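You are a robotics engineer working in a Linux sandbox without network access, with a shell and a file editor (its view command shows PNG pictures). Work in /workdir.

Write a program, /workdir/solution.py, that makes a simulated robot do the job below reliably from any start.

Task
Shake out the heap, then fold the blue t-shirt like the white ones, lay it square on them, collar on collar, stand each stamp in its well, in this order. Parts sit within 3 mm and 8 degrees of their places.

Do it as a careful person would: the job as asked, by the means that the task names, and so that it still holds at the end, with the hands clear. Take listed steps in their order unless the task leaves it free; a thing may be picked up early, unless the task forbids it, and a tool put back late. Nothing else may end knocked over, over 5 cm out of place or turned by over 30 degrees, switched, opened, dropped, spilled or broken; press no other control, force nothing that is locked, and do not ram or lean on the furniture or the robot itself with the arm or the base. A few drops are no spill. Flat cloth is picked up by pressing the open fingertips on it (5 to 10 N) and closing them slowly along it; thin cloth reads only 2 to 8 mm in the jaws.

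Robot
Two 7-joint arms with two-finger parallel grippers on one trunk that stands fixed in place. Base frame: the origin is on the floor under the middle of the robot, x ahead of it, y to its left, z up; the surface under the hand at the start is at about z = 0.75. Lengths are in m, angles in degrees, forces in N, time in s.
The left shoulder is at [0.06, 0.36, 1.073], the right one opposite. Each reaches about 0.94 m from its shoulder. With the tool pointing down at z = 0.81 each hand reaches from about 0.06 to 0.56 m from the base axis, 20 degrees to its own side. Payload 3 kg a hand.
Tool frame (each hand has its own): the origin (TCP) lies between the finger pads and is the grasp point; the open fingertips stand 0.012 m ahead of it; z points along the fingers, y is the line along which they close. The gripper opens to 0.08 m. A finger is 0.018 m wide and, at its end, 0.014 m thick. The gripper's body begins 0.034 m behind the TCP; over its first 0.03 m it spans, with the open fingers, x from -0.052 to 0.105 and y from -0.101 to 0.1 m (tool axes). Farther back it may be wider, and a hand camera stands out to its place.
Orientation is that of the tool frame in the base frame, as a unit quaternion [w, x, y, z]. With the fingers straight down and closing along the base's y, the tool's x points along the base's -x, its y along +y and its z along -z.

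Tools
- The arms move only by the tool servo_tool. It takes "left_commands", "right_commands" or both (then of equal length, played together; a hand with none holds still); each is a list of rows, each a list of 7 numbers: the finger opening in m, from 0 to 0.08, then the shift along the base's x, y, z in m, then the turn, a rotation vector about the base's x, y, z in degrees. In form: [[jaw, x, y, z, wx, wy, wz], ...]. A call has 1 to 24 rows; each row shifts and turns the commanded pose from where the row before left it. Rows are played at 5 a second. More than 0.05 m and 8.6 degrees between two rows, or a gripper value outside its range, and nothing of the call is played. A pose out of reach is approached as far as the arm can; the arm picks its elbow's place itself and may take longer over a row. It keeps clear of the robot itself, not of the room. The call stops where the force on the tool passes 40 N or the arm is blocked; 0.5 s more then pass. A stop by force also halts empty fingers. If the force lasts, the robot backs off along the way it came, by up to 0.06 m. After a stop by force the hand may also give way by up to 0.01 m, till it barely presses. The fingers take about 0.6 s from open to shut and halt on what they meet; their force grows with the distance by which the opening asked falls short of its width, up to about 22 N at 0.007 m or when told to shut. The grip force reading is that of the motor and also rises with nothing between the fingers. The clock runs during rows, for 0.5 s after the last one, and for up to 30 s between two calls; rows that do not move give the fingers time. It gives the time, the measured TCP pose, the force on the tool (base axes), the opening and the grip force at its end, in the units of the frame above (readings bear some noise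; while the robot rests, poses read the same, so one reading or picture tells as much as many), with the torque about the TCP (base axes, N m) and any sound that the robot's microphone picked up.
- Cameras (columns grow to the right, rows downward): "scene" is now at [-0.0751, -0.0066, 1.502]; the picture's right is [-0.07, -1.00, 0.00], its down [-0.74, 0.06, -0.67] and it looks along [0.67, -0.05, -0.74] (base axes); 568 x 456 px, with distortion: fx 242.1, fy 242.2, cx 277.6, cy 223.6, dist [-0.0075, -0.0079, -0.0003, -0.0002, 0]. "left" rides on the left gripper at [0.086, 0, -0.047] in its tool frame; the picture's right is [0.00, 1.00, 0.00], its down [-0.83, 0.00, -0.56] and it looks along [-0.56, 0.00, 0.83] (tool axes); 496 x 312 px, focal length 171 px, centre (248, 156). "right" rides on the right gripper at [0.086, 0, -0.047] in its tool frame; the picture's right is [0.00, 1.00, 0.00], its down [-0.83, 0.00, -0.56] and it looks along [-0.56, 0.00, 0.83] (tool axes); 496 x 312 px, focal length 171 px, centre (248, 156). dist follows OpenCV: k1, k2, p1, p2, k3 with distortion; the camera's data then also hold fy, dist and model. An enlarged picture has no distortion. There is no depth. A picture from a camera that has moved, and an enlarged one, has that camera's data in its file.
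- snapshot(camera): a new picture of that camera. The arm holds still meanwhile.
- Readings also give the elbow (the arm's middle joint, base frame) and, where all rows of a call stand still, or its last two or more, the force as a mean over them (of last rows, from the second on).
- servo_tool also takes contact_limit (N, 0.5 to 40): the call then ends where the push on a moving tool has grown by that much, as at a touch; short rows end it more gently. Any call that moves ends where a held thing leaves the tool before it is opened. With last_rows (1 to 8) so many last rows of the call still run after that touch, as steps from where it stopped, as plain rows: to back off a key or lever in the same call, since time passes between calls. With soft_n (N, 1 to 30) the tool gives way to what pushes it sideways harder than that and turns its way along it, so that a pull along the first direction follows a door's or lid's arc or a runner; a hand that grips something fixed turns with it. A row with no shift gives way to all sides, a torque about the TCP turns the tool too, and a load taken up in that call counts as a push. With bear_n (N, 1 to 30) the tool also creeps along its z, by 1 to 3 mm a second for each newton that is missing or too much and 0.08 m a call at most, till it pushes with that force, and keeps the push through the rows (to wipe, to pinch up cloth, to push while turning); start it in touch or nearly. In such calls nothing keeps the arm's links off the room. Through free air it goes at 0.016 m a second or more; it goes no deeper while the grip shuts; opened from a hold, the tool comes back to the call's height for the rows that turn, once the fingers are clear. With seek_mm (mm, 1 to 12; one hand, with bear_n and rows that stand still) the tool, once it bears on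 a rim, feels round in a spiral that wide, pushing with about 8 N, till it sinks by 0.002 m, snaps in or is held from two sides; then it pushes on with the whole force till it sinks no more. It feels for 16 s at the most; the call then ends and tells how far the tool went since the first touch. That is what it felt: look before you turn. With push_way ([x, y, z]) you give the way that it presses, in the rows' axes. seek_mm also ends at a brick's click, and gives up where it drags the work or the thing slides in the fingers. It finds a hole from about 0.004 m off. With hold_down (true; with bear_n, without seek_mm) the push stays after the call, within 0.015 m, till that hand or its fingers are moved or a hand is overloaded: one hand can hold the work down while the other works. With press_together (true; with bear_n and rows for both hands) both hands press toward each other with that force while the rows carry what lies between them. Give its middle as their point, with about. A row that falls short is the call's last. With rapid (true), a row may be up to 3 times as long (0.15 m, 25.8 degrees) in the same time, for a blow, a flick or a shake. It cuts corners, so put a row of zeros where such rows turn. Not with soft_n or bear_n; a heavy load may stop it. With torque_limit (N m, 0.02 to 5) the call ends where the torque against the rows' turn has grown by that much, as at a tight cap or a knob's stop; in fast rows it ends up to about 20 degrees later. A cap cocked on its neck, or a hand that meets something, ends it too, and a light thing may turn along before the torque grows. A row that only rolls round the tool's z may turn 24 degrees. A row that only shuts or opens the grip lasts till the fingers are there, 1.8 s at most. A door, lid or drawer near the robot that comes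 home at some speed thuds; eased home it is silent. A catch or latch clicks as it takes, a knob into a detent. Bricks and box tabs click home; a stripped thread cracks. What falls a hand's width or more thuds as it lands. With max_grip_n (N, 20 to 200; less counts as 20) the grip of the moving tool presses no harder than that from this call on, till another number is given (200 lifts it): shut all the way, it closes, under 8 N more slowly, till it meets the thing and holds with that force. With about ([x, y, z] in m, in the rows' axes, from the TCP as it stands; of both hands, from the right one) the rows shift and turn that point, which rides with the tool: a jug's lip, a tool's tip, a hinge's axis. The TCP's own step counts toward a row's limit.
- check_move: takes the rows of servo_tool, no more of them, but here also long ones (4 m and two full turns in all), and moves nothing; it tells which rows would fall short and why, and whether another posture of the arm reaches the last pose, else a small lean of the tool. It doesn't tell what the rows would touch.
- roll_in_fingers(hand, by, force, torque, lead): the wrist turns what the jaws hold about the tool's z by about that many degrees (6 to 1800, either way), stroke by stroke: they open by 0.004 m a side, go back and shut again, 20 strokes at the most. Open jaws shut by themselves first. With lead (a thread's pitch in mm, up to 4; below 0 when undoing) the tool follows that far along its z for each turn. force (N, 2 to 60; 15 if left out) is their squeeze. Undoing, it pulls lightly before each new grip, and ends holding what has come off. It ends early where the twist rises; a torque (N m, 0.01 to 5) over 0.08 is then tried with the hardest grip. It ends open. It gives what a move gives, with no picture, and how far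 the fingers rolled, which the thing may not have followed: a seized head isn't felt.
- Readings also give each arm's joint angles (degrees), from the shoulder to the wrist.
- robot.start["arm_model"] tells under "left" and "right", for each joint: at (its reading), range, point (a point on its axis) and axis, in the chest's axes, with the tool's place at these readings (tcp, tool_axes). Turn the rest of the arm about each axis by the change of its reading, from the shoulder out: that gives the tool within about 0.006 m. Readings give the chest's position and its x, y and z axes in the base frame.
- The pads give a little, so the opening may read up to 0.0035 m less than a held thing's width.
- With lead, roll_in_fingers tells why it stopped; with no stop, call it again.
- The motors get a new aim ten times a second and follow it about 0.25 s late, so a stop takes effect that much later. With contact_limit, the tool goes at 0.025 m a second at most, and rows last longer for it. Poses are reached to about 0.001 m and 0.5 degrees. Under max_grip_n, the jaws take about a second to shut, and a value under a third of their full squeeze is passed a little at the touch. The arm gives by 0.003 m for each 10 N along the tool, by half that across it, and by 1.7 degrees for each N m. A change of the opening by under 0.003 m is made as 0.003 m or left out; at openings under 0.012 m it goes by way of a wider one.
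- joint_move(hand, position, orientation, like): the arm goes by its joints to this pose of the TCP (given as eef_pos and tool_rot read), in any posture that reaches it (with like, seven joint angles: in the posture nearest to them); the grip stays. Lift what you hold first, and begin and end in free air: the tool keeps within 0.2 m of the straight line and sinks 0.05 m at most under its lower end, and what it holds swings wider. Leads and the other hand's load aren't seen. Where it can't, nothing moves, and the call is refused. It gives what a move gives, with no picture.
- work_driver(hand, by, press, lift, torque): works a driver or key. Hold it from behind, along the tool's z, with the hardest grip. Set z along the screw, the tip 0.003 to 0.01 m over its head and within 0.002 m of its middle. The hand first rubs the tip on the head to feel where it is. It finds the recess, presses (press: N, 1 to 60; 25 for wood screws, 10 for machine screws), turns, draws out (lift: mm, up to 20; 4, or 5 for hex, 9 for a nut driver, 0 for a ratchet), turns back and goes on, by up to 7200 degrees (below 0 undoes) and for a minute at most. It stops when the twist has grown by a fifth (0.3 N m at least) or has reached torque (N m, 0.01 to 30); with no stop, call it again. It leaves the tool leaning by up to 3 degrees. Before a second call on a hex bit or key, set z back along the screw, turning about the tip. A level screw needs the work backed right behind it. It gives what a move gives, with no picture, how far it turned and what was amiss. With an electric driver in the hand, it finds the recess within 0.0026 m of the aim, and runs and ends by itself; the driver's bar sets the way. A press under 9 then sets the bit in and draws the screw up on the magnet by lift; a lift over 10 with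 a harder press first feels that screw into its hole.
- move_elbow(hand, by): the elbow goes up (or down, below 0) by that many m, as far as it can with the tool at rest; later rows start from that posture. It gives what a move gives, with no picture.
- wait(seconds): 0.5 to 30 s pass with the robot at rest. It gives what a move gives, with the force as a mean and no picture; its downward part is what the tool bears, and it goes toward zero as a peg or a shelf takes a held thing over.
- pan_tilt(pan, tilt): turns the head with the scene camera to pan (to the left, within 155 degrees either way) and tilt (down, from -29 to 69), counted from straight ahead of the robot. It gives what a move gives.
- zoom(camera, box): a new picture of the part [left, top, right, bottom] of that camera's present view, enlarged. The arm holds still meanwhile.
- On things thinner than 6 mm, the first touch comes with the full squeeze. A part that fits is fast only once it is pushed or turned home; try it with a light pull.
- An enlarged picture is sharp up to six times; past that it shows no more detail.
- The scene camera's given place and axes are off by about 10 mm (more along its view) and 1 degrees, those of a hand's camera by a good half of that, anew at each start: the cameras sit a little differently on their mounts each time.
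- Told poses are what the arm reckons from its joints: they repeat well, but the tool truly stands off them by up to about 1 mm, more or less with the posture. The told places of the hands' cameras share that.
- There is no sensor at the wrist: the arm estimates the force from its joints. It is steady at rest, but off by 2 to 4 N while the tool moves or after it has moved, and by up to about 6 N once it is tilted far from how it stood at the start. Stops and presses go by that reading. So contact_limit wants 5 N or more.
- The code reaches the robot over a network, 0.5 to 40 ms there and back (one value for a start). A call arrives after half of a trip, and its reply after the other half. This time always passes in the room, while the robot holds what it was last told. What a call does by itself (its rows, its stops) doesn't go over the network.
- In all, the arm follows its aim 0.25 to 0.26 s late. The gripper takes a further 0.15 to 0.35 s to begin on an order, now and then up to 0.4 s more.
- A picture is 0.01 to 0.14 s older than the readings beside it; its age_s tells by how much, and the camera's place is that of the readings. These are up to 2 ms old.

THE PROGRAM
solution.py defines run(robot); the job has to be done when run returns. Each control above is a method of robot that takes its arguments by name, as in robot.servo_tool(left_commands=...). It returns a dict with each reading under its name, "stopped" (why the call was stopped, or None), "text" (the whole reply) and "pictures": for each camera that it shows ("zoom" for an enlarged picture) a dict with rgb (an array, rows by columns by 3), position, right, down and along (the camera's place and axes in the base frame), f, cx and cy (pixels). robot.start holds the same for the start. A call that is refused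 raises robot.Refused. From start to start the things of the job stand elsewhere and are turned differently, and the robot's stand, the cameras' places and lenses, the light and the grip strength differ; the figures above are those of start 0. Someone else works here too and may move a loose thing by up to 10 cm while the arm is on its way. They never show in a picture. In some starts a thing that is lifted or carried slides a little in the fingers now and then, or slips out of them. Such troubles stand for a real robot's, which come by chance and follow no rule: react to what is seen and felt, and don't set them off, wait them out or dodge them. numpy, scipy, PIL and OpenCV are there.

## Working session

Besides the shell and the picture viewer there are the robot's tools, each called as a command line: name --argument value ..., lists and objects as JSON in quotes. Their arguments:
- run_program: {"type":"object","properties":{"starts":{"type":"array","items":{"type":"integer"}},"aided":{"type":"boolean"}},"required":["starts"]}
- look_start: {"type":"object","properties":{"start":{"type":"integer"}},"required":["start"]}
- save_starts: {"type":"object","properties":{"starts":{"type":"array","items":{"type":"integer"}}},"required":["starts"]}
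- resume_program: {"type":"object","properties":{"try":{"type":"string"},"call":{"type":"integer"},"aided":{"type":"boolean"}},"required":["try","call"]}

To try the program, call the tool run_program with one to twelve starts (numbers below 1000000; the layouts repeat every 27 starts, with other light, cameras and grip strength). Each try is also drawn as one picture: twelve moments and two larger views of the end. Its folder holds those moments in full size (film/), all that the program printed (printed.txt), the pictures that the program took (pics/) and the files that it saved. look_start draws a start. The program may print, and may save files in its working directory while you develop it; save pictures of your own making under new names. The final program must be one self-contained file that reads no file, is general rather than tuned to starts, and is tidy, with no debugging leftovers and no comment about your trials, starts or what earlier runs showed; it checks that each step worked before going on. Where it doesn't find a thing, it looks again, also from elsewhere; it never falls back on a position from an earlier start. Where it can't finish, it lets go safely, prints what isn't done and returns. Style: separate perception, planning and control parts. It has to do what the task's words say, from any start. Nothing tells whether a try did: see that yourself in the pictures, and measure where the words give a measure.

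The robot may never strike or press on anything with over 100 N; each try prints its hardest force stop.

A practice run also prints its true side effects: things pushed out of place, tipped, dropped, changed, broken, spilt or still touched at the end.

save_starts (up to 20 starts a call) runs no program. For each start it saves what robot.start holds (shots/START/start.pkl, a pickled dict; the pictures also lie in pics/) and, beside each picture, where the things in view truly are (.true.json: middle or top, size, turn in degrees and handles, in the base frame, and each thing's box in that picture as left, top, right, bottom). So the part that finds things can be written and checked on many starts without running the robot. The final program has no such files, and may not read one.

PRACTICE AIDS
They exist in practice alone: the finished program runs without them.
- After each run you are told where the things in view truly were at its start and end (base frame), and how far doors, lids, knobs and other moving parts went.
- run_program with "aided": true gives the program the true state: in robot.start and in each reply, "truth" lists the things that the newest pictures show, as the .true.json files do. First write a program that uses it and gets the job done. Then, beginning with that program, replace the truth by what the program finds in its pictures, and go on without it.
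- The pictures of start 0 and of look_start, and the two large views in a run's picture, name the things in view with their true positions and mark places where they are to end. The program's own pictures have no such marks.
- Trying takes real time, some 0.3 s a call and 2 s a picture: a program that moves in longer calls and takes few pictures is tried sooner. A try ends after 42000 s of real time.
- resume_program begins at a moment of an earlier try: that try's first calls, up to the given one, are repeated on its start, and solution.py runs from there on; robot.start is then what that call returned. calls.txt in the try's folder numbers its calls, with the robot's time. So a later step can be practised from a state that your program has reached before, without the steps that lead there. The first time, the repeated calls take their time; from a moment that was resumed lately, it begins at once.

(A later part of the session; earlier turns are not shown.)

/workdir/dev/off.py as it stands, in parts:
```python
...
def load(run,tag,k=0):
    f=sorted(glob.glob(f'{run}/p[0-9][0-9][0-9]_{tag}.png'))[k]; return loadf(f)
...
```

View /workdir/runs/028_start205/film.png

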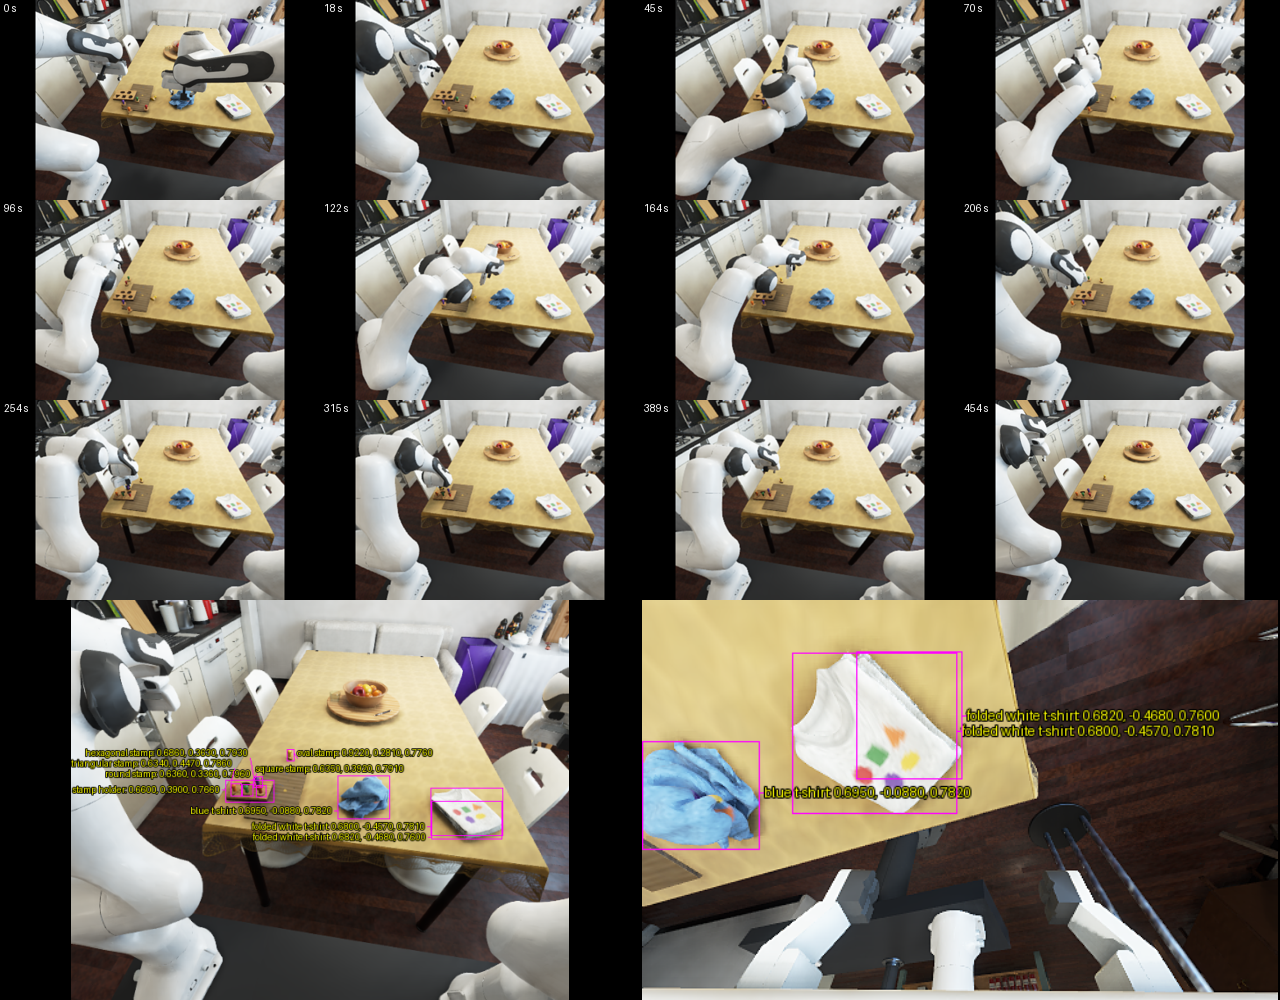

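```bash
cd /workdir; cat src/e2_survey.py src/e3_stamps.py src/d2_stamp_plan.py src/f_main.py | cut -c1-200
```

```text
class Table:
    """What is where: found by looking, and kept up to date."""

    def __init__(self, arms, eyes):
        self.arms, self.eyes = arms, eyes
        self.holder = self.pile = self.edge = self.board = None
        self.stamps, self.seated = {}, set()

    def search(self, name, spot, hand, near=None):
        """Looks for something: where it was, with the scene camera, then with a hand's camera all over its side."""
        if near is not None and (found := spot(self.eyes.look(hand, near, 0.5, 0.34))) is not None:
            return found
        side = SIDE[hand]
        for x, y in ((0.65, 0.2 if side > 0 else -0.5), (0.6, 0.0 if side > 0 else -0.3)):
            if (found := spot(self.eyes.see("scene", np.array([x, y, TABLE]), 0.55))) is not None:
                return found
        for x, y in product((0.6, 0.75, 0.45), (0.2, 0.4, 0.0) if side > 0 else (-0.5, -0.3, -0.7)):
            with suppress(Trouble):
                if (found := spot(self.eyes.look(hand, np.array([x, y, TABLE]), 0.5, 0.34))) is not None:
                    return found
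        raise Trouble(f"the {name} was not found")

    def measure_mount(self, hand, marks, body, sight):
        """Views a marked body from several sides and works out how the hand's camera sits; returns the body."""
        level, ahead, sign = body.p[2], heading(body.p - SHOULDER[hand]), SIDE[hand]
        for _ in range(3):
            sightings = []
            for az, lean, height, side in ((260, 12, 0.26, -20), (180, -8, 0.2, 28), (95, 0, 0.2, -28), (85, 36, 0.18, 25),
                                           (15, 36, 0.2, -10)):
                view = self.eyes.look(hand, body.p, 0.3, height, sign * side, ahead + sign * az, lean)
                if (seen := sight(view)) is not None:
                    body = seen[0]
                    sightings.append((view, seen[1]))
            if len(sightings) >= 4:
                mount, body, miss = calibrate(on_floor(marks), body, level, sightings)
                LOG("mount", hand, len(sightings), (mount[:3] * 1000).round(1), mount[3:].round(2), body.p.round(4), turn_vector(body.R).round(1), round(miss, 2))  #D
                if miss < 2.5:
                    self.eyes.mounts[hand] = mount
                    return body
        raise Trouble(f"the {hand} camera could not be calibrated")

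    def survey(self):
        self.arms.park(*HANDS)
        self.pile = self.measure_mount("right", PRINT, self.search("white pile", spot_pile, "right")[0], spot_pile)
        self.pile = Body(at_height(self.pile.p, PILE_TOP), turn(heading(self.pile.R[:, 0]) * UP))
        self.arms.park("right")
        self.holder = self.measure_mount("left", WELLS, self.search("stamp holder", spot_holder, "left"), sight_holder)
        for back in (0.18, 0.26, 0.12):
            view = self.eyes.look("left", at_height(self.holder.p - [back, 0.08, 0], TABLE), 1.0, 0.36, az=160)
            self.edge = find_table_edge(view, self.holder.p[1] + np.linspace(-0.25, 0.1, 30))
            if self.edge is not None:
                self.board = find_board(view, self.holder, self.edge)
                LOG("edge", self.edge, "board", *self.board[::-1])  #D
                return
        raise Trouble("the table's edge was not found")

    def find_pile(self):
        """Measures the pile's place anew, from right above it."""
        for _ in range(3):
            if seen := spot_pile(self.eyes.look("right", self.pile.p, 0.4, 0.3)):
                self.pile = seen[0]
                return
            self.arms.park("right")
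            self.pile = self.search("white pile", spot_pile, "right")[0]
        raise Trouble("the white pile could not be measured")

    def check_holder(self):
        """Measures the holder's pose anew and sees which stamps stand in their wells."""
        for again in range(3):
            if again:
                self.holder = self.search("stamp holder", lambda view: spot_holder(view, self.seated), "left", self.holder.p)
            views = [self.eyes.look("left", self.holder.p, 0.22, 0.21, side) for side in (-18, 18)]
            standing = [well_poses(colour, self.holder, -WELL_DEPTH)[0] for colour in self.seated]
            holder, share = fit_holder(views, self.holder, standing)
            LOG("  holder", holder.p.round(4), turn_vector(holder.R).round(1), round(share, 2))  #D
            if share > 0.55:
                break
        else:
            raise Trouble("the stamp holder could not be measured")
        self.holder = holder
        for colour in sorted(self.seated):
            self.stamps[colour] = well_poses(colour, holder, -WELL_DEPTH)[0]
            stamp, share = refit_stamp(colour, views, self.stamps[colour], holder)
            LOG("    seated?", colour, round(share, 2), ((relative(holder, stamp).p - at_height(WELLS[colour], 0)) * 1000).round(1), round(relative(holder, stamp).tilt))  #D
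            if share < 0.6 or not is_seated(colour, stamp, holder):
                self.seated.remove(colour)

    def inspect_stamp(self, colour, near):
        """The stamp's pose from close views around a place, or None."""
        for az in (None, 20):
            views = [self.eyes.look("left", near, 0.15, 0.19, side, az) for side in (-24, 24)]
            heads = find_knobs(colour, views, near, 0.12)
            if not heads:
                return None
            stamp, share = fit_stamp(colour, views, heads, self.holder)
            LOG("  inspect", colour, stamp.p.round(4), round(stamp.tilt), round(share, 2), TRUE(self.arms, colour, stamp))  #D
            if share > 0.52:
                return stamp
            near = at_height(heads[0], TABLE + 0.025)
        return None

    def overviews(self, middle):
        return [self.eyes.look("left", at_height(middle, TABLE), 0.45, 0.34, side, az=90) for side in (-16, 16)]

    def find_stamp(self, colour, views=None):
        """Looks for a stamp where it was last, then in overviews of ever more of the table."""
        last = self.stamps.get(colour)
        stamp = last and self.inspect_stamp(colour, last.world(HEAD / 2))
        board = np.array([self.edge + 0.16, self.board[1] + 0.09, TABLE])
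        middles = [last.p] if last else [board]
        middles += [board + [x, y, 0] for x, y in product((0, 0.2), (0, -0.2, 0.2))]
        while stamp is None and middles:
            middle = middles.pop(0)
            with suppress(Trouble):
                views = views or self.overviews(middle)
                heads = find_knobs(colour, views, middle, 0.32)
                for head in heads[:1] + [head for head in heads if np.linalg.norm(head - heads[0]) > 0.07]:
                    stamp = stamp or self.inspect_stamp(colour, at_height(head, TABLE + 0.025))
            views = None
        if stamp is None:
            self.stamps.pop(colour, None)
            raise Trouble(f"the {colour} stamp was not found")
        self.stamps[colour] = stamp
        return stamp

    def obstacles(self, but=None):
        pile = np.c_[pile_outline(self.pile) - 0.015 * UP, np.full(len(pile_outline(self.pile)), 0.015)]
        return np.vstack([stamp_balls(stamp for colour, stamp in self.stamps.items() if colour != but),
                          holder_balls(self.holder), pile])
class StampWork:
    """Stands stamps aside and in their wells, with the left hand."""

    def __init__(self, table):
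        self.table, self.arms, self.eyes = table, table.arms, table.eyes
        self.blocked = set()

    def take(self, colour, goals):
        """Takes a stamp by its knob and carries it over one of the goals.

        Returns its pose in the hand and the pose that puts it down, or None if it was moved, missed or lost."""
        arms, stamp = self.arms, self.table.stamps[colour]
        obstacles = self.table.obstacles(colour)
        for grasp, put in stamp_moves("left", colour, stamp, goals, obstacles, arms.pose["left"])[:25]:
            over = grasp.but(by=0.04 * (UP if stamp.tilt > 55 else stamp.R[:, 2]))
            carry = carrying_legs(grasp, put, relative(tool_body(grasp), stamp), obstacles)
            if arms.can(*travel_legs(arms.pose, {"left": over}), {"left": grasp}, *carry, {"left": put}):
                break
        else:
            raise Trouble(f"the {colour} stamp cannot be reached")
        LOG("  take", colour, "grasp", np.round([grasp.az, grasp.lean, grasp.roll]), "put", np.round([put.az, put.lean, put.roll]), put.p.round(3))  #D
        arms.travel(still=1, left=over)
        view = self.eyes.see("left", stamp.world(HEAD / 2), 0.1)
        seen, share = refit_stamp(colour, [view], stamp, self.table.holder)
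        LOG("    over", round(share, 2), ((seen.world(HEAD) - stamp.world(HEAD)) * 1000).round(1))  #D
        if share < 0.4 or np.linalg.norm(seen.world(HEAD) - stamp.world(HEAD)) > 0.006:
            return None
        arms.attempt({"left": grasp, "step": 0.005}, {"left": grasp}, contact_limit=12)
        if arms.miss({"left": grasp}) > 0.005:
            LOG("    blocked", arms.miss({"left": grasp}))  #D
            self.blocked ^= {colour}
            return None
        self.blocked -= {colour}
        held = relative(arms.tool("left"), stamp)
        arms.run({"left": grasp.but(jaw=0)}, *carry, max_grip_n=STAMP_GRIP)
        LOG("    carried", round(carry[0]["left"].p[2], 3), arms.width("left"), arms.state["left_finger_force"])  #D
        return (held, put.but(jaw=0)) if arms.width("left") > 0.008 else None

    def release(self):
        opened = self.arms.pose["left"].but(jaw=KNOB_JAW)
        self.arms.run({"left": opened, "rows": 2}, {"left": opened.but(z=TRAVEL_HEIGHT), "step": 0.03})
        self.arms.lift_elbow("left")

    def in_hand(self, colour, held):
        """The held stamp's pose in the hand as its camera sees it, or None if it is not there."""
        tool = self.arms.tool("left")
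        stamp = combined(tool, held)
        view = self.eyes.see("left", stamp.world(HEAD / 3), 0.085)
        for slide in (0, 0.004, 0.008):
            start = Body(stamp.p - slide * UP, stamp.R)
            seen, share = refit_stamp(colour, [view], start, self.table.holder, (0.004, 0.002, 0.001, 0.001))
            LOG("    in hand", round(share, 2), ((relative(tool, seen).p - held.p) * 1000).round(2), turn_vector(relative(tool, seen).R @ held.R.T).round(1))  #D
            if share > 0.55:
                return relative(tool, seen)
        return None

    def stand_aside(self, colour):
        """Stands a stamp upright on bare table, away from where the shirt is folded.

        One that lies where the hand cannot lean to its head is only laid there, to be stood up next time."""
        table, stamp = self.table, self.table.stamps[colour]
        middle = np.array([table.edge + 0.2, table.board[1] + 0.245])
        views = [self.eyes.look("left", at_height(middle, TABLE), 0.45, 0.34, az=90)]
        others = table.obstacles(colour)
        spots = [middle + [x, y] for y in (0, 0.025) for x in (0, 0.07, -0.07, 0.14, 0.035, -0.035, 0.21, -0.12)]
        spots += [np.array([table.edge + x, table.board[1] + y]) for x in (0.41, 0.45) for y in (0.18, 0.12)]
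        spots = [spot for spot in spots if is_bare(views, spot, 0.04)
                 and (np.linalg.norm(others[:, :2] - spot, axis=1) - others[:, 3]).min() > 0.04]
        if not spots:
            raise Trouble("there is no free place to stand a stamp")
        lying = stamp.tilt > 55 and (colour in self.blocked or hemmed_in(stamp, others))
        if (taken := self.take(colour, resting_poses(colour, stamp, spots[:2], lying))) is not None:
            held, put = taken
            self.arms.attempt({"left": put, "step": 0.0045}, contact_limit=7)
            stamp = combined(self.arms.tool("left"), held)
            table.stamps[colour] = stamp if lying else Body(at_height(stamp.world(HEAD / 3), TABLE), np.eye(3))
        self.release()

    def clear_the_way(self):
        """Moves the stamps that the shirt or the hands would brush against."""
        table = self.table
        views = table.overviews([table.edge + 0.16, table.board[1] + 0.09])
        for colour in WELLS:
            with suppress(Trouble):
                table.find_stamp(colour, views)
        for colour in sorted(table.stamps, key=lambda c: table.stamps[c].tilt):
            for _ in range(3):
                if colour not in table.stamps or table.stamps[colour].world(HEAD / 2)[1] > table.board[1] + 0.15:
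                    break
                with self.arms.recovering():
                    self.stand_aside(colour)
                with suppress(Trouble):
                    table.find_stamp(colour)

    def insert(self, colour):
        """Takes an upright stamp, lines it up with its well by eye and lowers it in."""
        arms, table = self.arms, self.table
        taken = self.take(colour, well_poses(colour, table.holder))
        held = taken and taken[0]
        for nudge in (None, 0, 0, 0.001, -0.001):
            held = held and self.in_hand(colour, held)
            if held is None:
                break
            stamp = combined(arms.tool("left"), held)
            others = [stamp] + [table.stamps[other] for other in table.seated]
            holder, share = fit_holder([self.eyes.see("left", table.holder.p, 0.2)], table.holder, others)
            LOG("    holder", round(share, 2), ((holder.p - table.holder.p) * 1000).round(2), turn_vector(holder.R @ table.holder.R.T).round(1))  #D
            if share < 0.4:
                break
            goal = max(well_poses(colour, holder, 0.003), key=lambda pose: np.trace(pose.R.T @ stamp.R))
            goal.p += (nudge or 0) * arms.tool("left").R[:, 0]
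            arms.settle("left", pose_for(goal, held, arms.pose["left"]))
            if nudge is None:
                continue
            above = arms.pose["left"]
            arms.attempt({"left": above.but(by=-(0.002 + WELL_DEPTH) * holder.R[:, 2]), "step": 0.0018}, contact_limit=6)
            depth = -holder.local(combined(arms.tool("left"), held).p)[2]
            LOG("    depth", round(depth * 1000, 1), arms.force("left"))  #D
            if depth > WELL_DEPTH - 0.003:
                table.seated.add(colour)
                self.release()
                return
            arms.run({"left": above, "rows": 3})
        if arms.width("left") > 0.008 and arms.pose["left"].jaw == 0:
            self.put_back(colour, held or taken[0])
        self.release()

    def put_back(self, colour, held):
        put = pose_for(self.table.stamps[colour], held, self.arms.pose["left"])
        put = max((put.but(az=put.az + 360 * k) for k in (-1, 0, 1)), key=lambda pose: wrist_room("left", pose))
        self.arms.travel(left=put.but(by=0.024 * UP))
        self.arms.attempt({"left": put, "step": 0.004}, contact_limit=7)

    def seat_all(self):
        """Works on the stamps till each is seen to stand in its well."""
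        table, tries = self.table, dict.fromkeys(WELLS, 0)
        self.arms.park("right")
        table.check_holder()
        while waiting := [colour for colour in WELLS if colour not in table.seated and tries[colour] < 7]:
            colour = min(waiting, key=lambda c: (c not in table.stamps, tries[c], c in table.stamps and table.stamps[c].tilt > 55))
            tries[colour] += 1 if colour in table.stamps else 4
            with self.arms.recovering():
                stamp = table.find_stamp(colour)
                if is_seated(colour, stamp, table.holder):
                    table.seated.add(colour)
                elif stamp.tilt > 55:
                    self.stand_aside(colour)
                else:
                    self.insert(colour)
                    table.check_holder()
        if missing := [colour for colour in WELLS if colour not in table.seated]:
            raise Trouble("still outside: " + ", ".join(missing))
def holder_balls(holder):
    spots = [[x, y, -0.015] for x in np.linspace(-0.04, 0.04, 5) for y in np.linspace(-0.072, 0.072, 8)]
    return np.c_[holder.world(spots), np.full(len(spots), 0.017)]


def tool_body(pose):
    return Body(pose.p, pose.R)


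def relative(frame, body):
    return Body(frame.local(body.p), frame.R.T @ body.R)


def combined(frame, body):
    return Body(frame.world(body.p), frame.R @ body.R)


def pose_for(goal, held, like):
    """The hand's pose that brings a held thing to its goal."""
    R = goal.R @ held.R.T
    return like.fitted(goal.p - R @ held.p, R)


def well_poses(colour, holder, height=0.0):
    """The stamp's poses over its well, one for each turn at which it fits."""
    return [combined(holder, Body(at_height(WELLS[colour], height), turn(angle * UP)))
            for angle in range(0, 360, SYMMETRY[colour])]


def resting_poses(colour, stamp, spots, lying):
    """The stamp's poses on the table at spots: upright, or lying as it does now with its head away from the board."""
    if lying:
        turns = [turn((angle - heading(stamp.R[:, 2])) * UP) @ stamp.R for angle in (45, 90, 135)]
    else:
        turns = [turn(angle * UP) for angle in range(0, 360, 30)]
    poses = [Body(at_height(spot, 0) - R @ HEAD / 3, R) for spot in spots for R in turns]
    return [Body(pose.p + (TABLE + 0.001 - lowest(colour, pose)) * UP, pose.R) for pose in poses]


def is_seated(colour, stamp, holder):
    local = relative(holder, stamp)
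    return (np.linalg.norm(local.p[:2] - WELLS[colour]) < 0.0025 and local.p[2] < 0.003 - WELL_DEPTH and local.tilt < 6)


def knob_grasps(stamp):
    """Poses of the hand around a stamp's head."""
    head, axis = stamp.world(HEAD), stamp.R[:, 2]
    if stamp.tilt > 55:
        return [Pose(head + 0.0045 * UP, heading(-axis) + az, lean, jaw=KNOB_JAW)
                for az, lean in ((0, 45), (0, 37), (0, 30), (180, -16))]
    tip = turn(stamp.tilt * unit(np.cross(UP, axis)))
    return [Pose(head, az, jaw=KNOB_JAW).fitted(head, tip @ Pose(head, az, lean).R)
            for az in range(0, 360, 15) for lean in (0, -15, 18)]


def stem_grasps(stamp):
    """Poses of the hand straight above a lying stamp's stem."""
    return [Pose(stamp.world(0.68 * HEAD) + 0.0045 * UP, heading(stamp.R[:, 2]) + az, jaw=KNOB_JAW) for az in (0, 180)]


def hemmed_in(stamp, obstacles):
    """Whether the hand would touch an obstacle in each grasp around the stamp's head."""
    return all(pose_cost("left", grasp, obstacles) - pose_cost("left", grasp) > 3 for grasp in knob_grasps(stamp))


def stamp_moves(hand, colour, stamp, goals, obstacles, present):
    """Pairs of poses that take a stamp up and put it down at one of the goals, best first."""
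    def windings(pose):
        turned = [pose.but(az=pose.az + 360 * k) for k in (-2, -1, 0, 1)]
        return [(pose_cost(hand, q, obstacles), q) for q in turned if wrist_room(hand, q) > -30]

    moves = []
    for grasp in stem_grasps(stamp) if goals[0].tilt > 55 else knob_grasps(stamp):
        held = relative(tool_body(grasp), stamp)
        puts = []
        for goal in goals:
            exact = pose_for(goal, held, grasp)
            put = exact.but(lean=np.clip(exact.lean, -36, 60))
            put.p[2] += lowest(colour, goal) - lowest(colour, combined(tool_body(put), held))
            puts += [(cost + (abs(put.lean - exact.lean) / 15) ** 2, q) for cost, q in windings(put)]
        for cost, first in windings(grasp):
            options = [(cost + more + abs(put.az - first.az) / 300 + abs(first.az - present.az) / 400, first, put)
                       for more, put in puts]
            moves += sorted(options, key=lambda move: move[0])[:8 if stamp.tilt > 55 else 1]
    return [move[1:] for move in sorted(moves, key=lambda move: move[0]) if move[0] < 25]


def carrying_legs(grasp, put, held, obstacles):
    """Legs that carry a held stamp over the pose put, as low as the obstacles and a slide in the fingers allow."""
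    for z in np.arange(max(grasp.p[2], put.p[2], TABLE + 0.055) + 0.024, TRAVEL_HEIGHT + 0.06, 0.01):
        first, last = grasp.but(z=z, jaw=0), put.but(z=z, jaw=0)
        path = [poses["left"] for poses in sample_legs({"left": first}, [{"left": last, "step": 0.015, "spin": 15}])]
        balls = [np.vstack([arm_balls("left", pose)[0], stamp_balls([combined(tool_body(pose), held)])]) for pose in path]
        if ball_gap(np.vstack(balls), obstacles) > -0.004:
            break
    return [{"left": pose, "step": 0.03, "spin": 12} for pose in (first, last, put.but(by=0.024 * UP, jaw=0))]
def fold_shirt(table):
    """Shakes out, folds and stacks the shirt, anew if it comes out untidy."""
    unfolding, folding, stacking = Unfolding(table), Folding(table), Stacking(table)
    for limit in (0.85, 0.9, 1, 1, 1):
        open_shirt = unfolding.lay_open()
        try:
            if stacking.stack(*folding.fold_hem(*folding.fold_sides(*open_shirt))) < limit:
                return
        except Trouble as trouble:
            LOG("TROUBLE", trouble)  #D
            unfolding.free_hands()
            stacking.return_pile()
    raise Trouble("the blue shirt does not lie neatly on the pile")


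def run(robot):
    arms = Arms(robot)
    try:
        table = Table(arms, Eyes(arms))
        table.survey()
    except Trouble as trouble:
        print(f"Not done: the whole job ({trouble}).")
        return
    stamps = StampWork(table)
    for job, steps in (("folding and stacking the shirt", (stamps.clear_the_way, lambda: fold_shirt(table))),
                       ("standing the stamps in their wells", (stamps.seat_all,))):
        try:
            for step in steps:
                step()
        except Trouble as trouble:
            print(f"Not done: {job} ({trouble}).")
            arms.let_go()
    with suppress(Trouble):
        arms.park(*HANDS)
```

```bash
cd /workdir; ls shots | tr '\n' ' '; python - <<'E'
import json,glob,os
for s in sorted(os.listdir('shots'),key=lambda x:int(x) if x.isdigit() else -1):
    fs=glob.glob(f'shots/{s}/**/*scene*.true.json',recursive=True)
    if not fs: continue
    t=json.load(open(fs[0]))
    items=t if isinstance(t,list) else t.get('things',t)
    for it in items:
        if 'holder' in it.get('name',''):
            print(s,int(s)%27,{k:v for k,v in it.items() if k not in('box','name')})
E
```

```text
0 1 10 11 12 13 14 15 16 17 18 19 2 20 21 22 23 24 25 26 27 28 29 3 30 31 32 33 34 35 36 37 38 39 4 5 6 7 8 9 0 0 {'centre': [0.646, 0.126, 0.768], 'size': [0.172, 0.108, 0.018], 'yaw': -90.0, 'tilt': 0, 'foot_top_z': [0.759, 0.777]}
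1 1 {'centre': [0.596, 0.076, 0.768], 'size': [0.172, 0.108, 0.018], 'yaw': -90.0, 'tilt': 0, 'foot_top_z': [0.759, 0.777]}
2 2 {'centre': [0.696, 0.126, 0.768], 'size': [0.172, 0.108, 0.018], 'yaw': -90.0, 'tilt': 0, 'foot_top_z': [0.759, 0.777]}
3 3 {'centre': [0.646, 0.076, 0.768], 'size': [0.172, 0.108, 0.018], 'yaw': -90.0, 'tilt': 0, 'foot_top_z': [0.759, 0.777]}
4 4 {'centre': [0.646, 0.276, 0.768], 'size': [0.172, 0.108, 0.018], 'yaw': -90.0, 'tilt': 0, 'foot_top_z': [0.759, 0.777]}
5 5 {'centre': [0.696, 0.226, 0.768], 'size': [0.172, 0.108, 0.018], 'yaw': -90.0, 'tilt': 0, 'foot_top_z': [0.759, 0.777]}
6 6 {'centre': [0.696, 0.176, 0.768], 'size': [0.172, 0.108, 0.018], 'yaw': -90.0, 'tilt': 0, 'foot_top_z': [0.759, 0.777]}
7 7 {'centre': [0.646, 0.126, 0.768], 'size': [0.172, 0.108, 0.018], 'yaw': -90.0, 'tilt': 0, 'foot_top_z': [0.759, 0.777]}
8 8 {'centre': [0.696, 0.126, 0.768], 'size': [0.172, 0.108, 0.018], 'yaw': -90.0, 'tilt': 0, 'foot_top_z': [0.759, 0.777]}
9 9 {'centre': [0.696, 0.076, 0.768], 'size': [0.172, 0.108, 0.018], 'yaw': -90.0, 'tilt': 0, 'foot_top_z': [0.759, 0.777]}
10 10 {'centre': [0.696, 0.226, 0.768], 'size': [0.172, 0.108, 0.018], 'yaw': -90.0, 'tilt': 0, 'foot_top_z': [0.759, 0.777]}
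11 11 {'centre': [0.696, 0.126, 0.768], 'size': [0.172, 0.108, 0.018], 'yaw': -90.0, 'tilt': 0, 'foot_top_z': [0.759, 0.777]}
12 12 {'centre': [0.646, 0.126, 0.768], 'size': [0.172, 0.108, 0.018], 'yaw': -90.0, 'tilt': 0, 'foot_top_z': [0.759, 0.777]}
13 13 {'centre': [0.646, 0.176, 0.768], 'size': [0.172, 0.108, 0.018], 'yaw': -90.0, 'tilt': 0, 'foot_top_z': [0.759, 0.777]}
14 14 {'centre': [0.746, 0.126, 0.768], 'size': [0.172, 0.108, 0.018], 'yaw': -90.0, 'tilt': 0, 'foot_top_z': [0.759, 0.777]}
15 15 {'centre': [0.596, 0.226, 0.768], 'size': [0.172, 0.108, 0.018], 'yaw': -90.0, 'tilt': 0, 'foot_top_z': [0.759, 0.777]}
16 16 {'centre': [0.659, 0.39, 0.766], 'size': [0.172, 0.108, 0.018], 'yaw': 90.0, 'tilt': 5, 'foot_top_z': [0.75, 0.783]}
17 17 {'centre': [0.596, 0.126, 0.768], 'size': [0.172, 0.108, 0.018], 'yaw': -90.0, 'tilt': 0, 'foot_top_z': [0.759, 0.777]}
18 18 {'centre': [0.646, 0.126, 0.768], 'size': [0.172, 0.108, 0.018], 'yaw': -90.0, 'tilt': 0, 'foot_top_z': [0.759, 0.777]}
19 19 {'centre': [0.646, 0.126, 0.768], 'size': [0.172, 0.108, 0.018], 'yaw': -90.0, 'tilt': 0, 'foot_top_z': [0.759, 0.777]}
20 20 {'centre': [0.746, 0.226, 0.768], 'size': [0.172, 0.108, 0.018], 'yaw': -90.0, 'tilt': 0, 'foot_top_z': [0.759, 0.777]}
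21 21 {'centre': [0.546, 0.126, 0.768], 'size': [0.172, 0.108, 0.018], 'yaw': -90.0, 'tilt': 0, 'foot_top_z': [0.759, 0.777]}
22 22 {'centre': [0.646, 0.176, 0.768], 'size': [0.172, 0.108, 0.018], 'yaw': -90.0, 'tilt': 0, 'foot_top_z': [0.759, 0.777]}
23 23 {'centre': [0.646, 0.176, 0.768], 'size': [0.172, 0.108, 0.018], 'yaw': -90.0, 'tilt': 0, 'foot_top_z': [0.759, 0.777]}
24 24 {'centre': [0.646, 0.076, 0.768], 'size': [0.172, 0.108, 0.018], 'yaw': -90.0, 'tilt': 0, 'foot_top_z': [0.759, 0.777]}
25 25 {'centre': [0.546, 0.076, 0.768], 'size': [0.172, 0.108, 0.018], 'yaw': -90.0, 'tilt': 0, 'foot_top_z': [0.759, 0.777]}
26 26 {'centre': [0.646, 0.176, 0.768], 'size': [0.172, 0.108, 0.018], 'yaw': -90.0, 'tilt': 0, 'foot_top_z': [0.759, 0.777]}
27 0 {'centre': [0.646, 0.126, 0.768], 'size': [0.172, 0.108, 0.018], 'yaw': -90.0, 'tilt': 0, 'foot_top_z': [0.759, 0.777]}
28 1 {'centre': [0.596, 0.076, 0.768], 'size': [0.172, 0.108, 0.018], 'yaw': -90.0, 'tilt': 0, 'foot_top_z': [0.759, 0.777]}
29 2 {'centre': [0.696, 0.126, 0.768], 'size': [0.172, 0.108, 0.018], 'yaw': -90.0, 'tilt': 0, 'foot_top_z': [0.759, 0.777]}
30 3 {'centre': [0.646, 0.076, 0.768], 'size': [0.172, 0.108, 0.018], 'yaw': -90.0, 'tilt': 0, 'foot_top_z': [0.759, 0.777]}
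31 4 {'centre': [0.646, 0.276, 0.768], 'size': [0.172, 0.108, 0.018], 'yaw': -90.0, 'tilt': 0, 'foot_top_z': [0.759, 0.777]}
32 5 {'centre': [0.696, 0.226, 0.768], 'size': [0.172, 0.108, 0.018], 'yaw': -90.0, 'tilt': 0, 'foot_top_z': [0.759, 0.777]}
33 6 {'centre': [0.696, 0.176, 0.768], 'size': [0.172, 0.108, 0.018], 'yaw': -90.0, 'tilt': 0, 'foot_top_z': [0.759, 0.777]}
34 7 {'centre': [0.646, 0.126, 0.768], 'size': [0.172, 0.108, 0.018], 'yaw': -90.0, 'tilt': 0, 'foot_top_z': [0.759, 0.777]}
35 8 {'centre': [0.696, 0.126, 0.768], 'size': [0.172, 0.108, 0.018], 'yaw': -90.0, 'tilt': 0, 'foot_top_z': [0.759, 0.777]}
36 9 {'centre': [0.696, 0.076, 0.768], 'size': [0.172, 0.108, 0.018], 'yaw': -90.0, 'tilt': 0, 'foot_top_z': [0.759, 0.777]}
37 10 {'centre': [0.696, 0.226, 0.768], 'size': [0.172, 0.108, 0.018], 'yaw': -90.0, 'tilt': 0, 'foot_top_z': [0.759, 0.777]}
38 11 {'centre': [0.696, 0.126, 0.768], 'size': [0.172, 0.108, 0.018], 'yaw': -90.0, 'tilt': 0, 'foot_top_z': [0.759, 0.777]}
39 12 {'centre': [0.646, 0.126, 0.768], 'size': [0.172, 0.108, 0.018], 'yaw': -90.0, 'tilt': 0, 'foot_top_z': [0.759, 0.777]}
```

```bash
cd /workdir; cut -c1-200 runs/028_start205/log.txt | sed -n '60,400p' | grep -v "in hand\|  holder 0\|seated?" | head -90; cat runs/028_start205/printed.txt | head
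```

```text
201/299     depth 8.3 [ 0.2 -1.2  1.6]
206/305   holder [0.6611 0.3912 0.7766] [  -0.2   -8.  -179.5] 0.95
209/310   inspect green [0.8756 0.4269 0.7501] 1 0.88 p67 true err [ 0.8 -0.2 -0.4] tilt 0
209/313   take green grasp [30. 18.  0.] put [31. 15. -4.] [0.636 0.395 0.818]
211/315     over 0.96 [ 0.2 -0.1  0.7]
217/323     carried 0.842 0.0196 21.8
221/332     depth 8.2 [-1.1 -0.3  2. ]
226/339   holder [0.6608 0.3911 0.7768] [  -0.    -7.9 -179.6] 0.95
228/343   inspect orange [0.5456 0.4508 0.7514] 0 0.96 p76 true err [5.7 0.6 0.9] tilt 0
228/345   take orange grasp [30.  0.  0.] put [29. -2. -4.] [0.64  0.45  0.813]
230/347     over 0.95 [ 0.5 -0.  -0.7]
235/354     carried 0.837 0.0196 22.5
239/364     depth 8.8 [-0.6  0.1  2. ]
244/370   holder [0.661  0.3915 0.7765] [  -0.8   -8.1 -179.6] 0.96
246/375   inspect purple [0.562  0.3675 0.7603] 1 0.92 p85 true err [0.2 0.3 1.8] tilt 0
246/376   take purple grasp [30.  0.  1.] put [44. -4. -3.] [0.687 0.366 0.82 ]
249/378     over 1.0 [ 0.1  0.  -1. ]
254/385     carried 0.864 0.0192 21.9
258/394     depth 9.0 [ 0.3 -0.8  1.5]
263/401   holder [0.6609 0.3915 0.7766] [  -0.8   -8.  -179.6] 0.98
267/407   inspect yellow [0.8727 0.3052 0.751 ] 0 0.95 p94 true err [0.7 0.1 0.5] tilt 0
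267/408   take yellow grasp [-0. 18.  0.] put [32. 15. -4.] [0.687 0.424 0.815]
269/411     over 0.96 [ 0.3 -0.2  0.5]
275/419     carried 0.839 0.0196 22.1
281/431    !! 2 7 0.001 stopped in row 6 (left hand): the force on the tool changed by as much as was as left joints allow a turn about the tool's z of: [100.0, -310.0] hardest press of base, trunk or
281/431     depth 1.5 [ 1.7 -1.1  3.7]
286/441    !! 1 7 0.001 stopped in row 6 (left hand): the force on the tool changed by as much as was as left joints allow a turn about the tool's z of: [100.0, -310.0] hardest press of base, trunk or
286/441     depth 0.8 [-1.4 -0.7  0.6]
290/449    !! 1 7 0.001 stopped in row 6 (left hand): the force on the tool changed by as much as was as left joints allow a turn about the tool's z of: [100.0, -310.0] hardest press of base, trunk or
290/449     depth -0.0 [0.  0.6 0.1]
294/457    !! 1 7 0.001 stopped in row 4 (left hand): the force on the tool changed by as much as was as left joints allow a turn about the tool's z of: [100.0, -310.0] hardest press of base, trunk or
294/457     depth 0.1 [-0.6 -2.5  0.9]
304/473   holder [0.6608 0.3913 0.7766] [  -0.7   -7.9 -179.6] 0.95
307/478   inspect yellow [0.8727 0.3058 0.7513] 1 0.91 p109 true err [0.8 0.5 0.8] tilt 0
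307/480   take yellow grasp [-0. 18.  1.] put [30. 15. -4.] [0.687 0.424 0.815]
309/482     over 0.97 [0.  0.1 0.1]
315/490     carried 0.839 0.0196 22.3
321/503    !! 2 7 0.001 stopped in row 5 (left hand): the force on the tool changed by as much as was as left joints allow a turn about the tool's z of: [100.0, -310.0] hardest press of base, trunk or
321/503     depth 1.7 [2.2 1.2 0.5]
326/513    !! 2 7 0.001 stopped in row 5 (left hand): the force on the tool changed by as much as was as left joints allow a turn about the tool's z of: [100.0, -310.0] hardest press of base, trunk or
326/513     depth 1.9 [ 0.4 -0.4  0.9]
330/521    !! 2 7 0.001 stopped in row 6 (left hand): the force on the tool changed by as much as was as left joints allow a turn about the tool's z of: [100.0, -310.0] hardest press of base, trunk or
330/521     depth 1.4 [-1.1 -2.4  3.3]
334/532    !! 2 7 0.001 stopped in row 6 (left hand): the force on the tool changed by as much as was as left joints allow a turn about the tool's z of: [100.0, -310.0] hardest press of base, trunk or
334/532     depth 1.9 [-2.4 -1.4  0.2]
344/547   holder [0.6609 0.3914 0.7763] [  -0.8   -8.  -179.6] 0.96
347/552   inspect yellow [0.8711 0.3066 0.7513] 1 0.92 p124 true err [0.2 0.4 0.8] tilt 0
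347/553   take yellow grasp [-0. 18.  1.] put [30. 15. -4.] [0.687 0.424 0.814]
350/556     over 0.97 [ 0.2 -0.3  0. ]
356/564     carried 0.838 0.0196 22.7
361/574    !! 2 7 0.001 stopped in row 5 (left hand): the force on the tool changed by as much as was as left joints allow a turn about the tool's z of: [100.0, -310.0] hardest press of base, trunk or
361/574     depth 1.6 [-0.1 -1.7  3. ]
366/583    !! 2 7 0.001 stopped in row 6 (left hand): the force on the tool changed by as much as was as left joints allow a turn about the tool's z of: [100.0, -310.0] hardest press of base, trunk or
366/583     depth 1.7 [0.4 0.2 1.1]
370/593    !! 2 7 0.001 stopped in row 6 (left hand): the force on the tool changed by as much as was as left joints allow a turn about the tool's z of: [100.0, -320.0] hardest press of base, trunk or
370/593     depth 1.7 [ 0.1 -0.7  1. ]
375/604    !! 2 7 0.001 stopped in row 7 (left hand): the force on the tool changed by as much as was as left joints allow a turn about the tool's z of: [100.0, -310.0] hardest press of base, trunk or
375/604     depth 2.4 [-1.4 -0.5  0.2]
385/619   holder [0.661  0.391  0.7764] [  -0.5   -7.9 -179.6] 0.97
389/625   inspect yellow [0.8701 0.3062 0.751 ] 1 0.95 p139 true err [ 0.2 -0.   0.5] tilt 0
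389/626   take yellow grasp [-0. 18.  1.] put [30. 15. -4.] [0.687 0.424 0.815]
391/629     over 0.97 [0.4 0.1 0.3]
397/637     carried 0.839 0.0192 21.9
403/650    !! 2 7 0.001 stopped in row 7 (left hand): the force on the tool changed by as much as was as left joints allow a turn about the tool's z of: [100.0, -320.0] hardest press of base, trunk or
403/650     depth 2.1 [-2.1  1.  -1.5]
408/660    !! 1 7 0.001 stopped in row 5 (left hand): the force on the tool changed by as much as was as left joints allow a turn about the tool's z of: [100.0, -310.0] hardest press of base, trunk or
408/660     depth 1.6 [-0.4 -0.4  1.9]
412/669    !! 1 7 0.002 stopped in row 5 (left hand): the force on the tool changed by as much as was as left joints allow a turn about the tool's z of: [100.0, -320.0] hardest press of base, trunk or
412/669     depth 1.3 [ 0.1 -0.7  2.4]
417/678    !! 1 7 0.001 stopped in row 6 (left hand): the force on the tool changed by as much as was as left joints allow a turn about the tool's z of: [100.0, -320.0] hardest press of base, trunk or
417/678     depth 1.8 [-0.8 -0.4  1.5]
427/694   holder [0.6611 0.391  0.7766] [  -0.5   -7.5 -179.7] 0.9
430/699   inspect yellow [0.8687 0.3059 0.7512] 1 0.94 p154 true err [0.9 0.6 0.7] tilt 0
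430/701   take yellow grasp [-0. 18.  1.] put [29. 15. -4.] [0.687 0.423 0.815]
432/703     over 0.07 [5.2 0.8 3.8]
437/709   holder [0.661  0.3911 0.7764] [  -0.5   -7.9 -179.6] 0.96
440/715   inspect yellow [0.9222 0.282  0.7507] 1 0.7 p159 true err [0.4 0.8 0.2] tilt 0
440/716    check: left hand would fall short: row 1, 2, 3, 4 (row 1: the arm is stretched; short by 0.004 m and 0.0 degrees; another posture of the arm reaches the last pose)
440/716    check: left hand would fall short: row 2, 3, 4 (row 2: the arm is stretched; short by 0.018 m and 0.0 degrees; another posture of the arm reaches the last pose)
440/716    check: left hand would fall short: row 1, 2, 3, 4 (row 1: the arm is stretched; short by 0.009 m and 2.0 degrees; another posture of the arm reaches the last pose)
440/717    check: left hand would fall short: row 2, 3, 4, 5, 6 (row 2: the arm is stretched; short by 0.02 m and 20.0 degrees; another posture of the arm reaches the last pose)
440/717    check: left hand would fall short: row 1, 2, 3, 4 (row 1: the arm is stretched; short by 0.007 m and 1.0 degrees; another posture of the arm reaches the last pose)
440/718    check: left hand would fall short: row 2, 3, 4, 5, 6 (row 2: the arm is stretched; short by 0.022 m and 20.0 degrees; another posture of the arm reaches the last pose)
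440/718    check: left hand would fall short: row 1, 2, 3, 4 (row 1: the arm is stretched; short by 0.015 m and 3.0 degrees; another posture of the arm reaches the last pose)
440/719    check: left hand would fall short: row 3, 4, 5, 6, 7 (row 3: the arm is stretched; short by 0.031 m and 34.0 degrees; another posture of the arm reaches the last pose)
440/719    check: left hand would fall short: row 2, 3, 4, 5, 6 (row 2: the arm is stretched; short by 0.024 m and 19.0 degrees; another posture of the arm reaches the last pose)
440/720    check: left hand would fall short: row 1, 2, 3, 4 (row 1: the arm is stretched; short by 0.025 m and 7.0 degrees; another posture of the arm reaches the last pose)
440/720    check: left hand would fall short: row 4, 5, 6, 7 (row 4: the arm is stretched; short by 0.032 m and 42.0 degrees; another posture of the arm reaches the last pose)
440/720    check: left hand would fall short: row 1, 2, 3, 4 (row 1: joint 7 at its end (1 is at the shoulder); short by 0.022 m and 6.0 degrees; another posture of the arm reaches the last pose)
440/721    check: left hand would fall short: row 3, 4, 5, 6, 7 (row 3: the arm is stretched; short by 0.015 m and 16.0 degrees; another posture of the arm reaches the last pose)
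Not done: standing the stamps in their wells (still outside: yellow).
```

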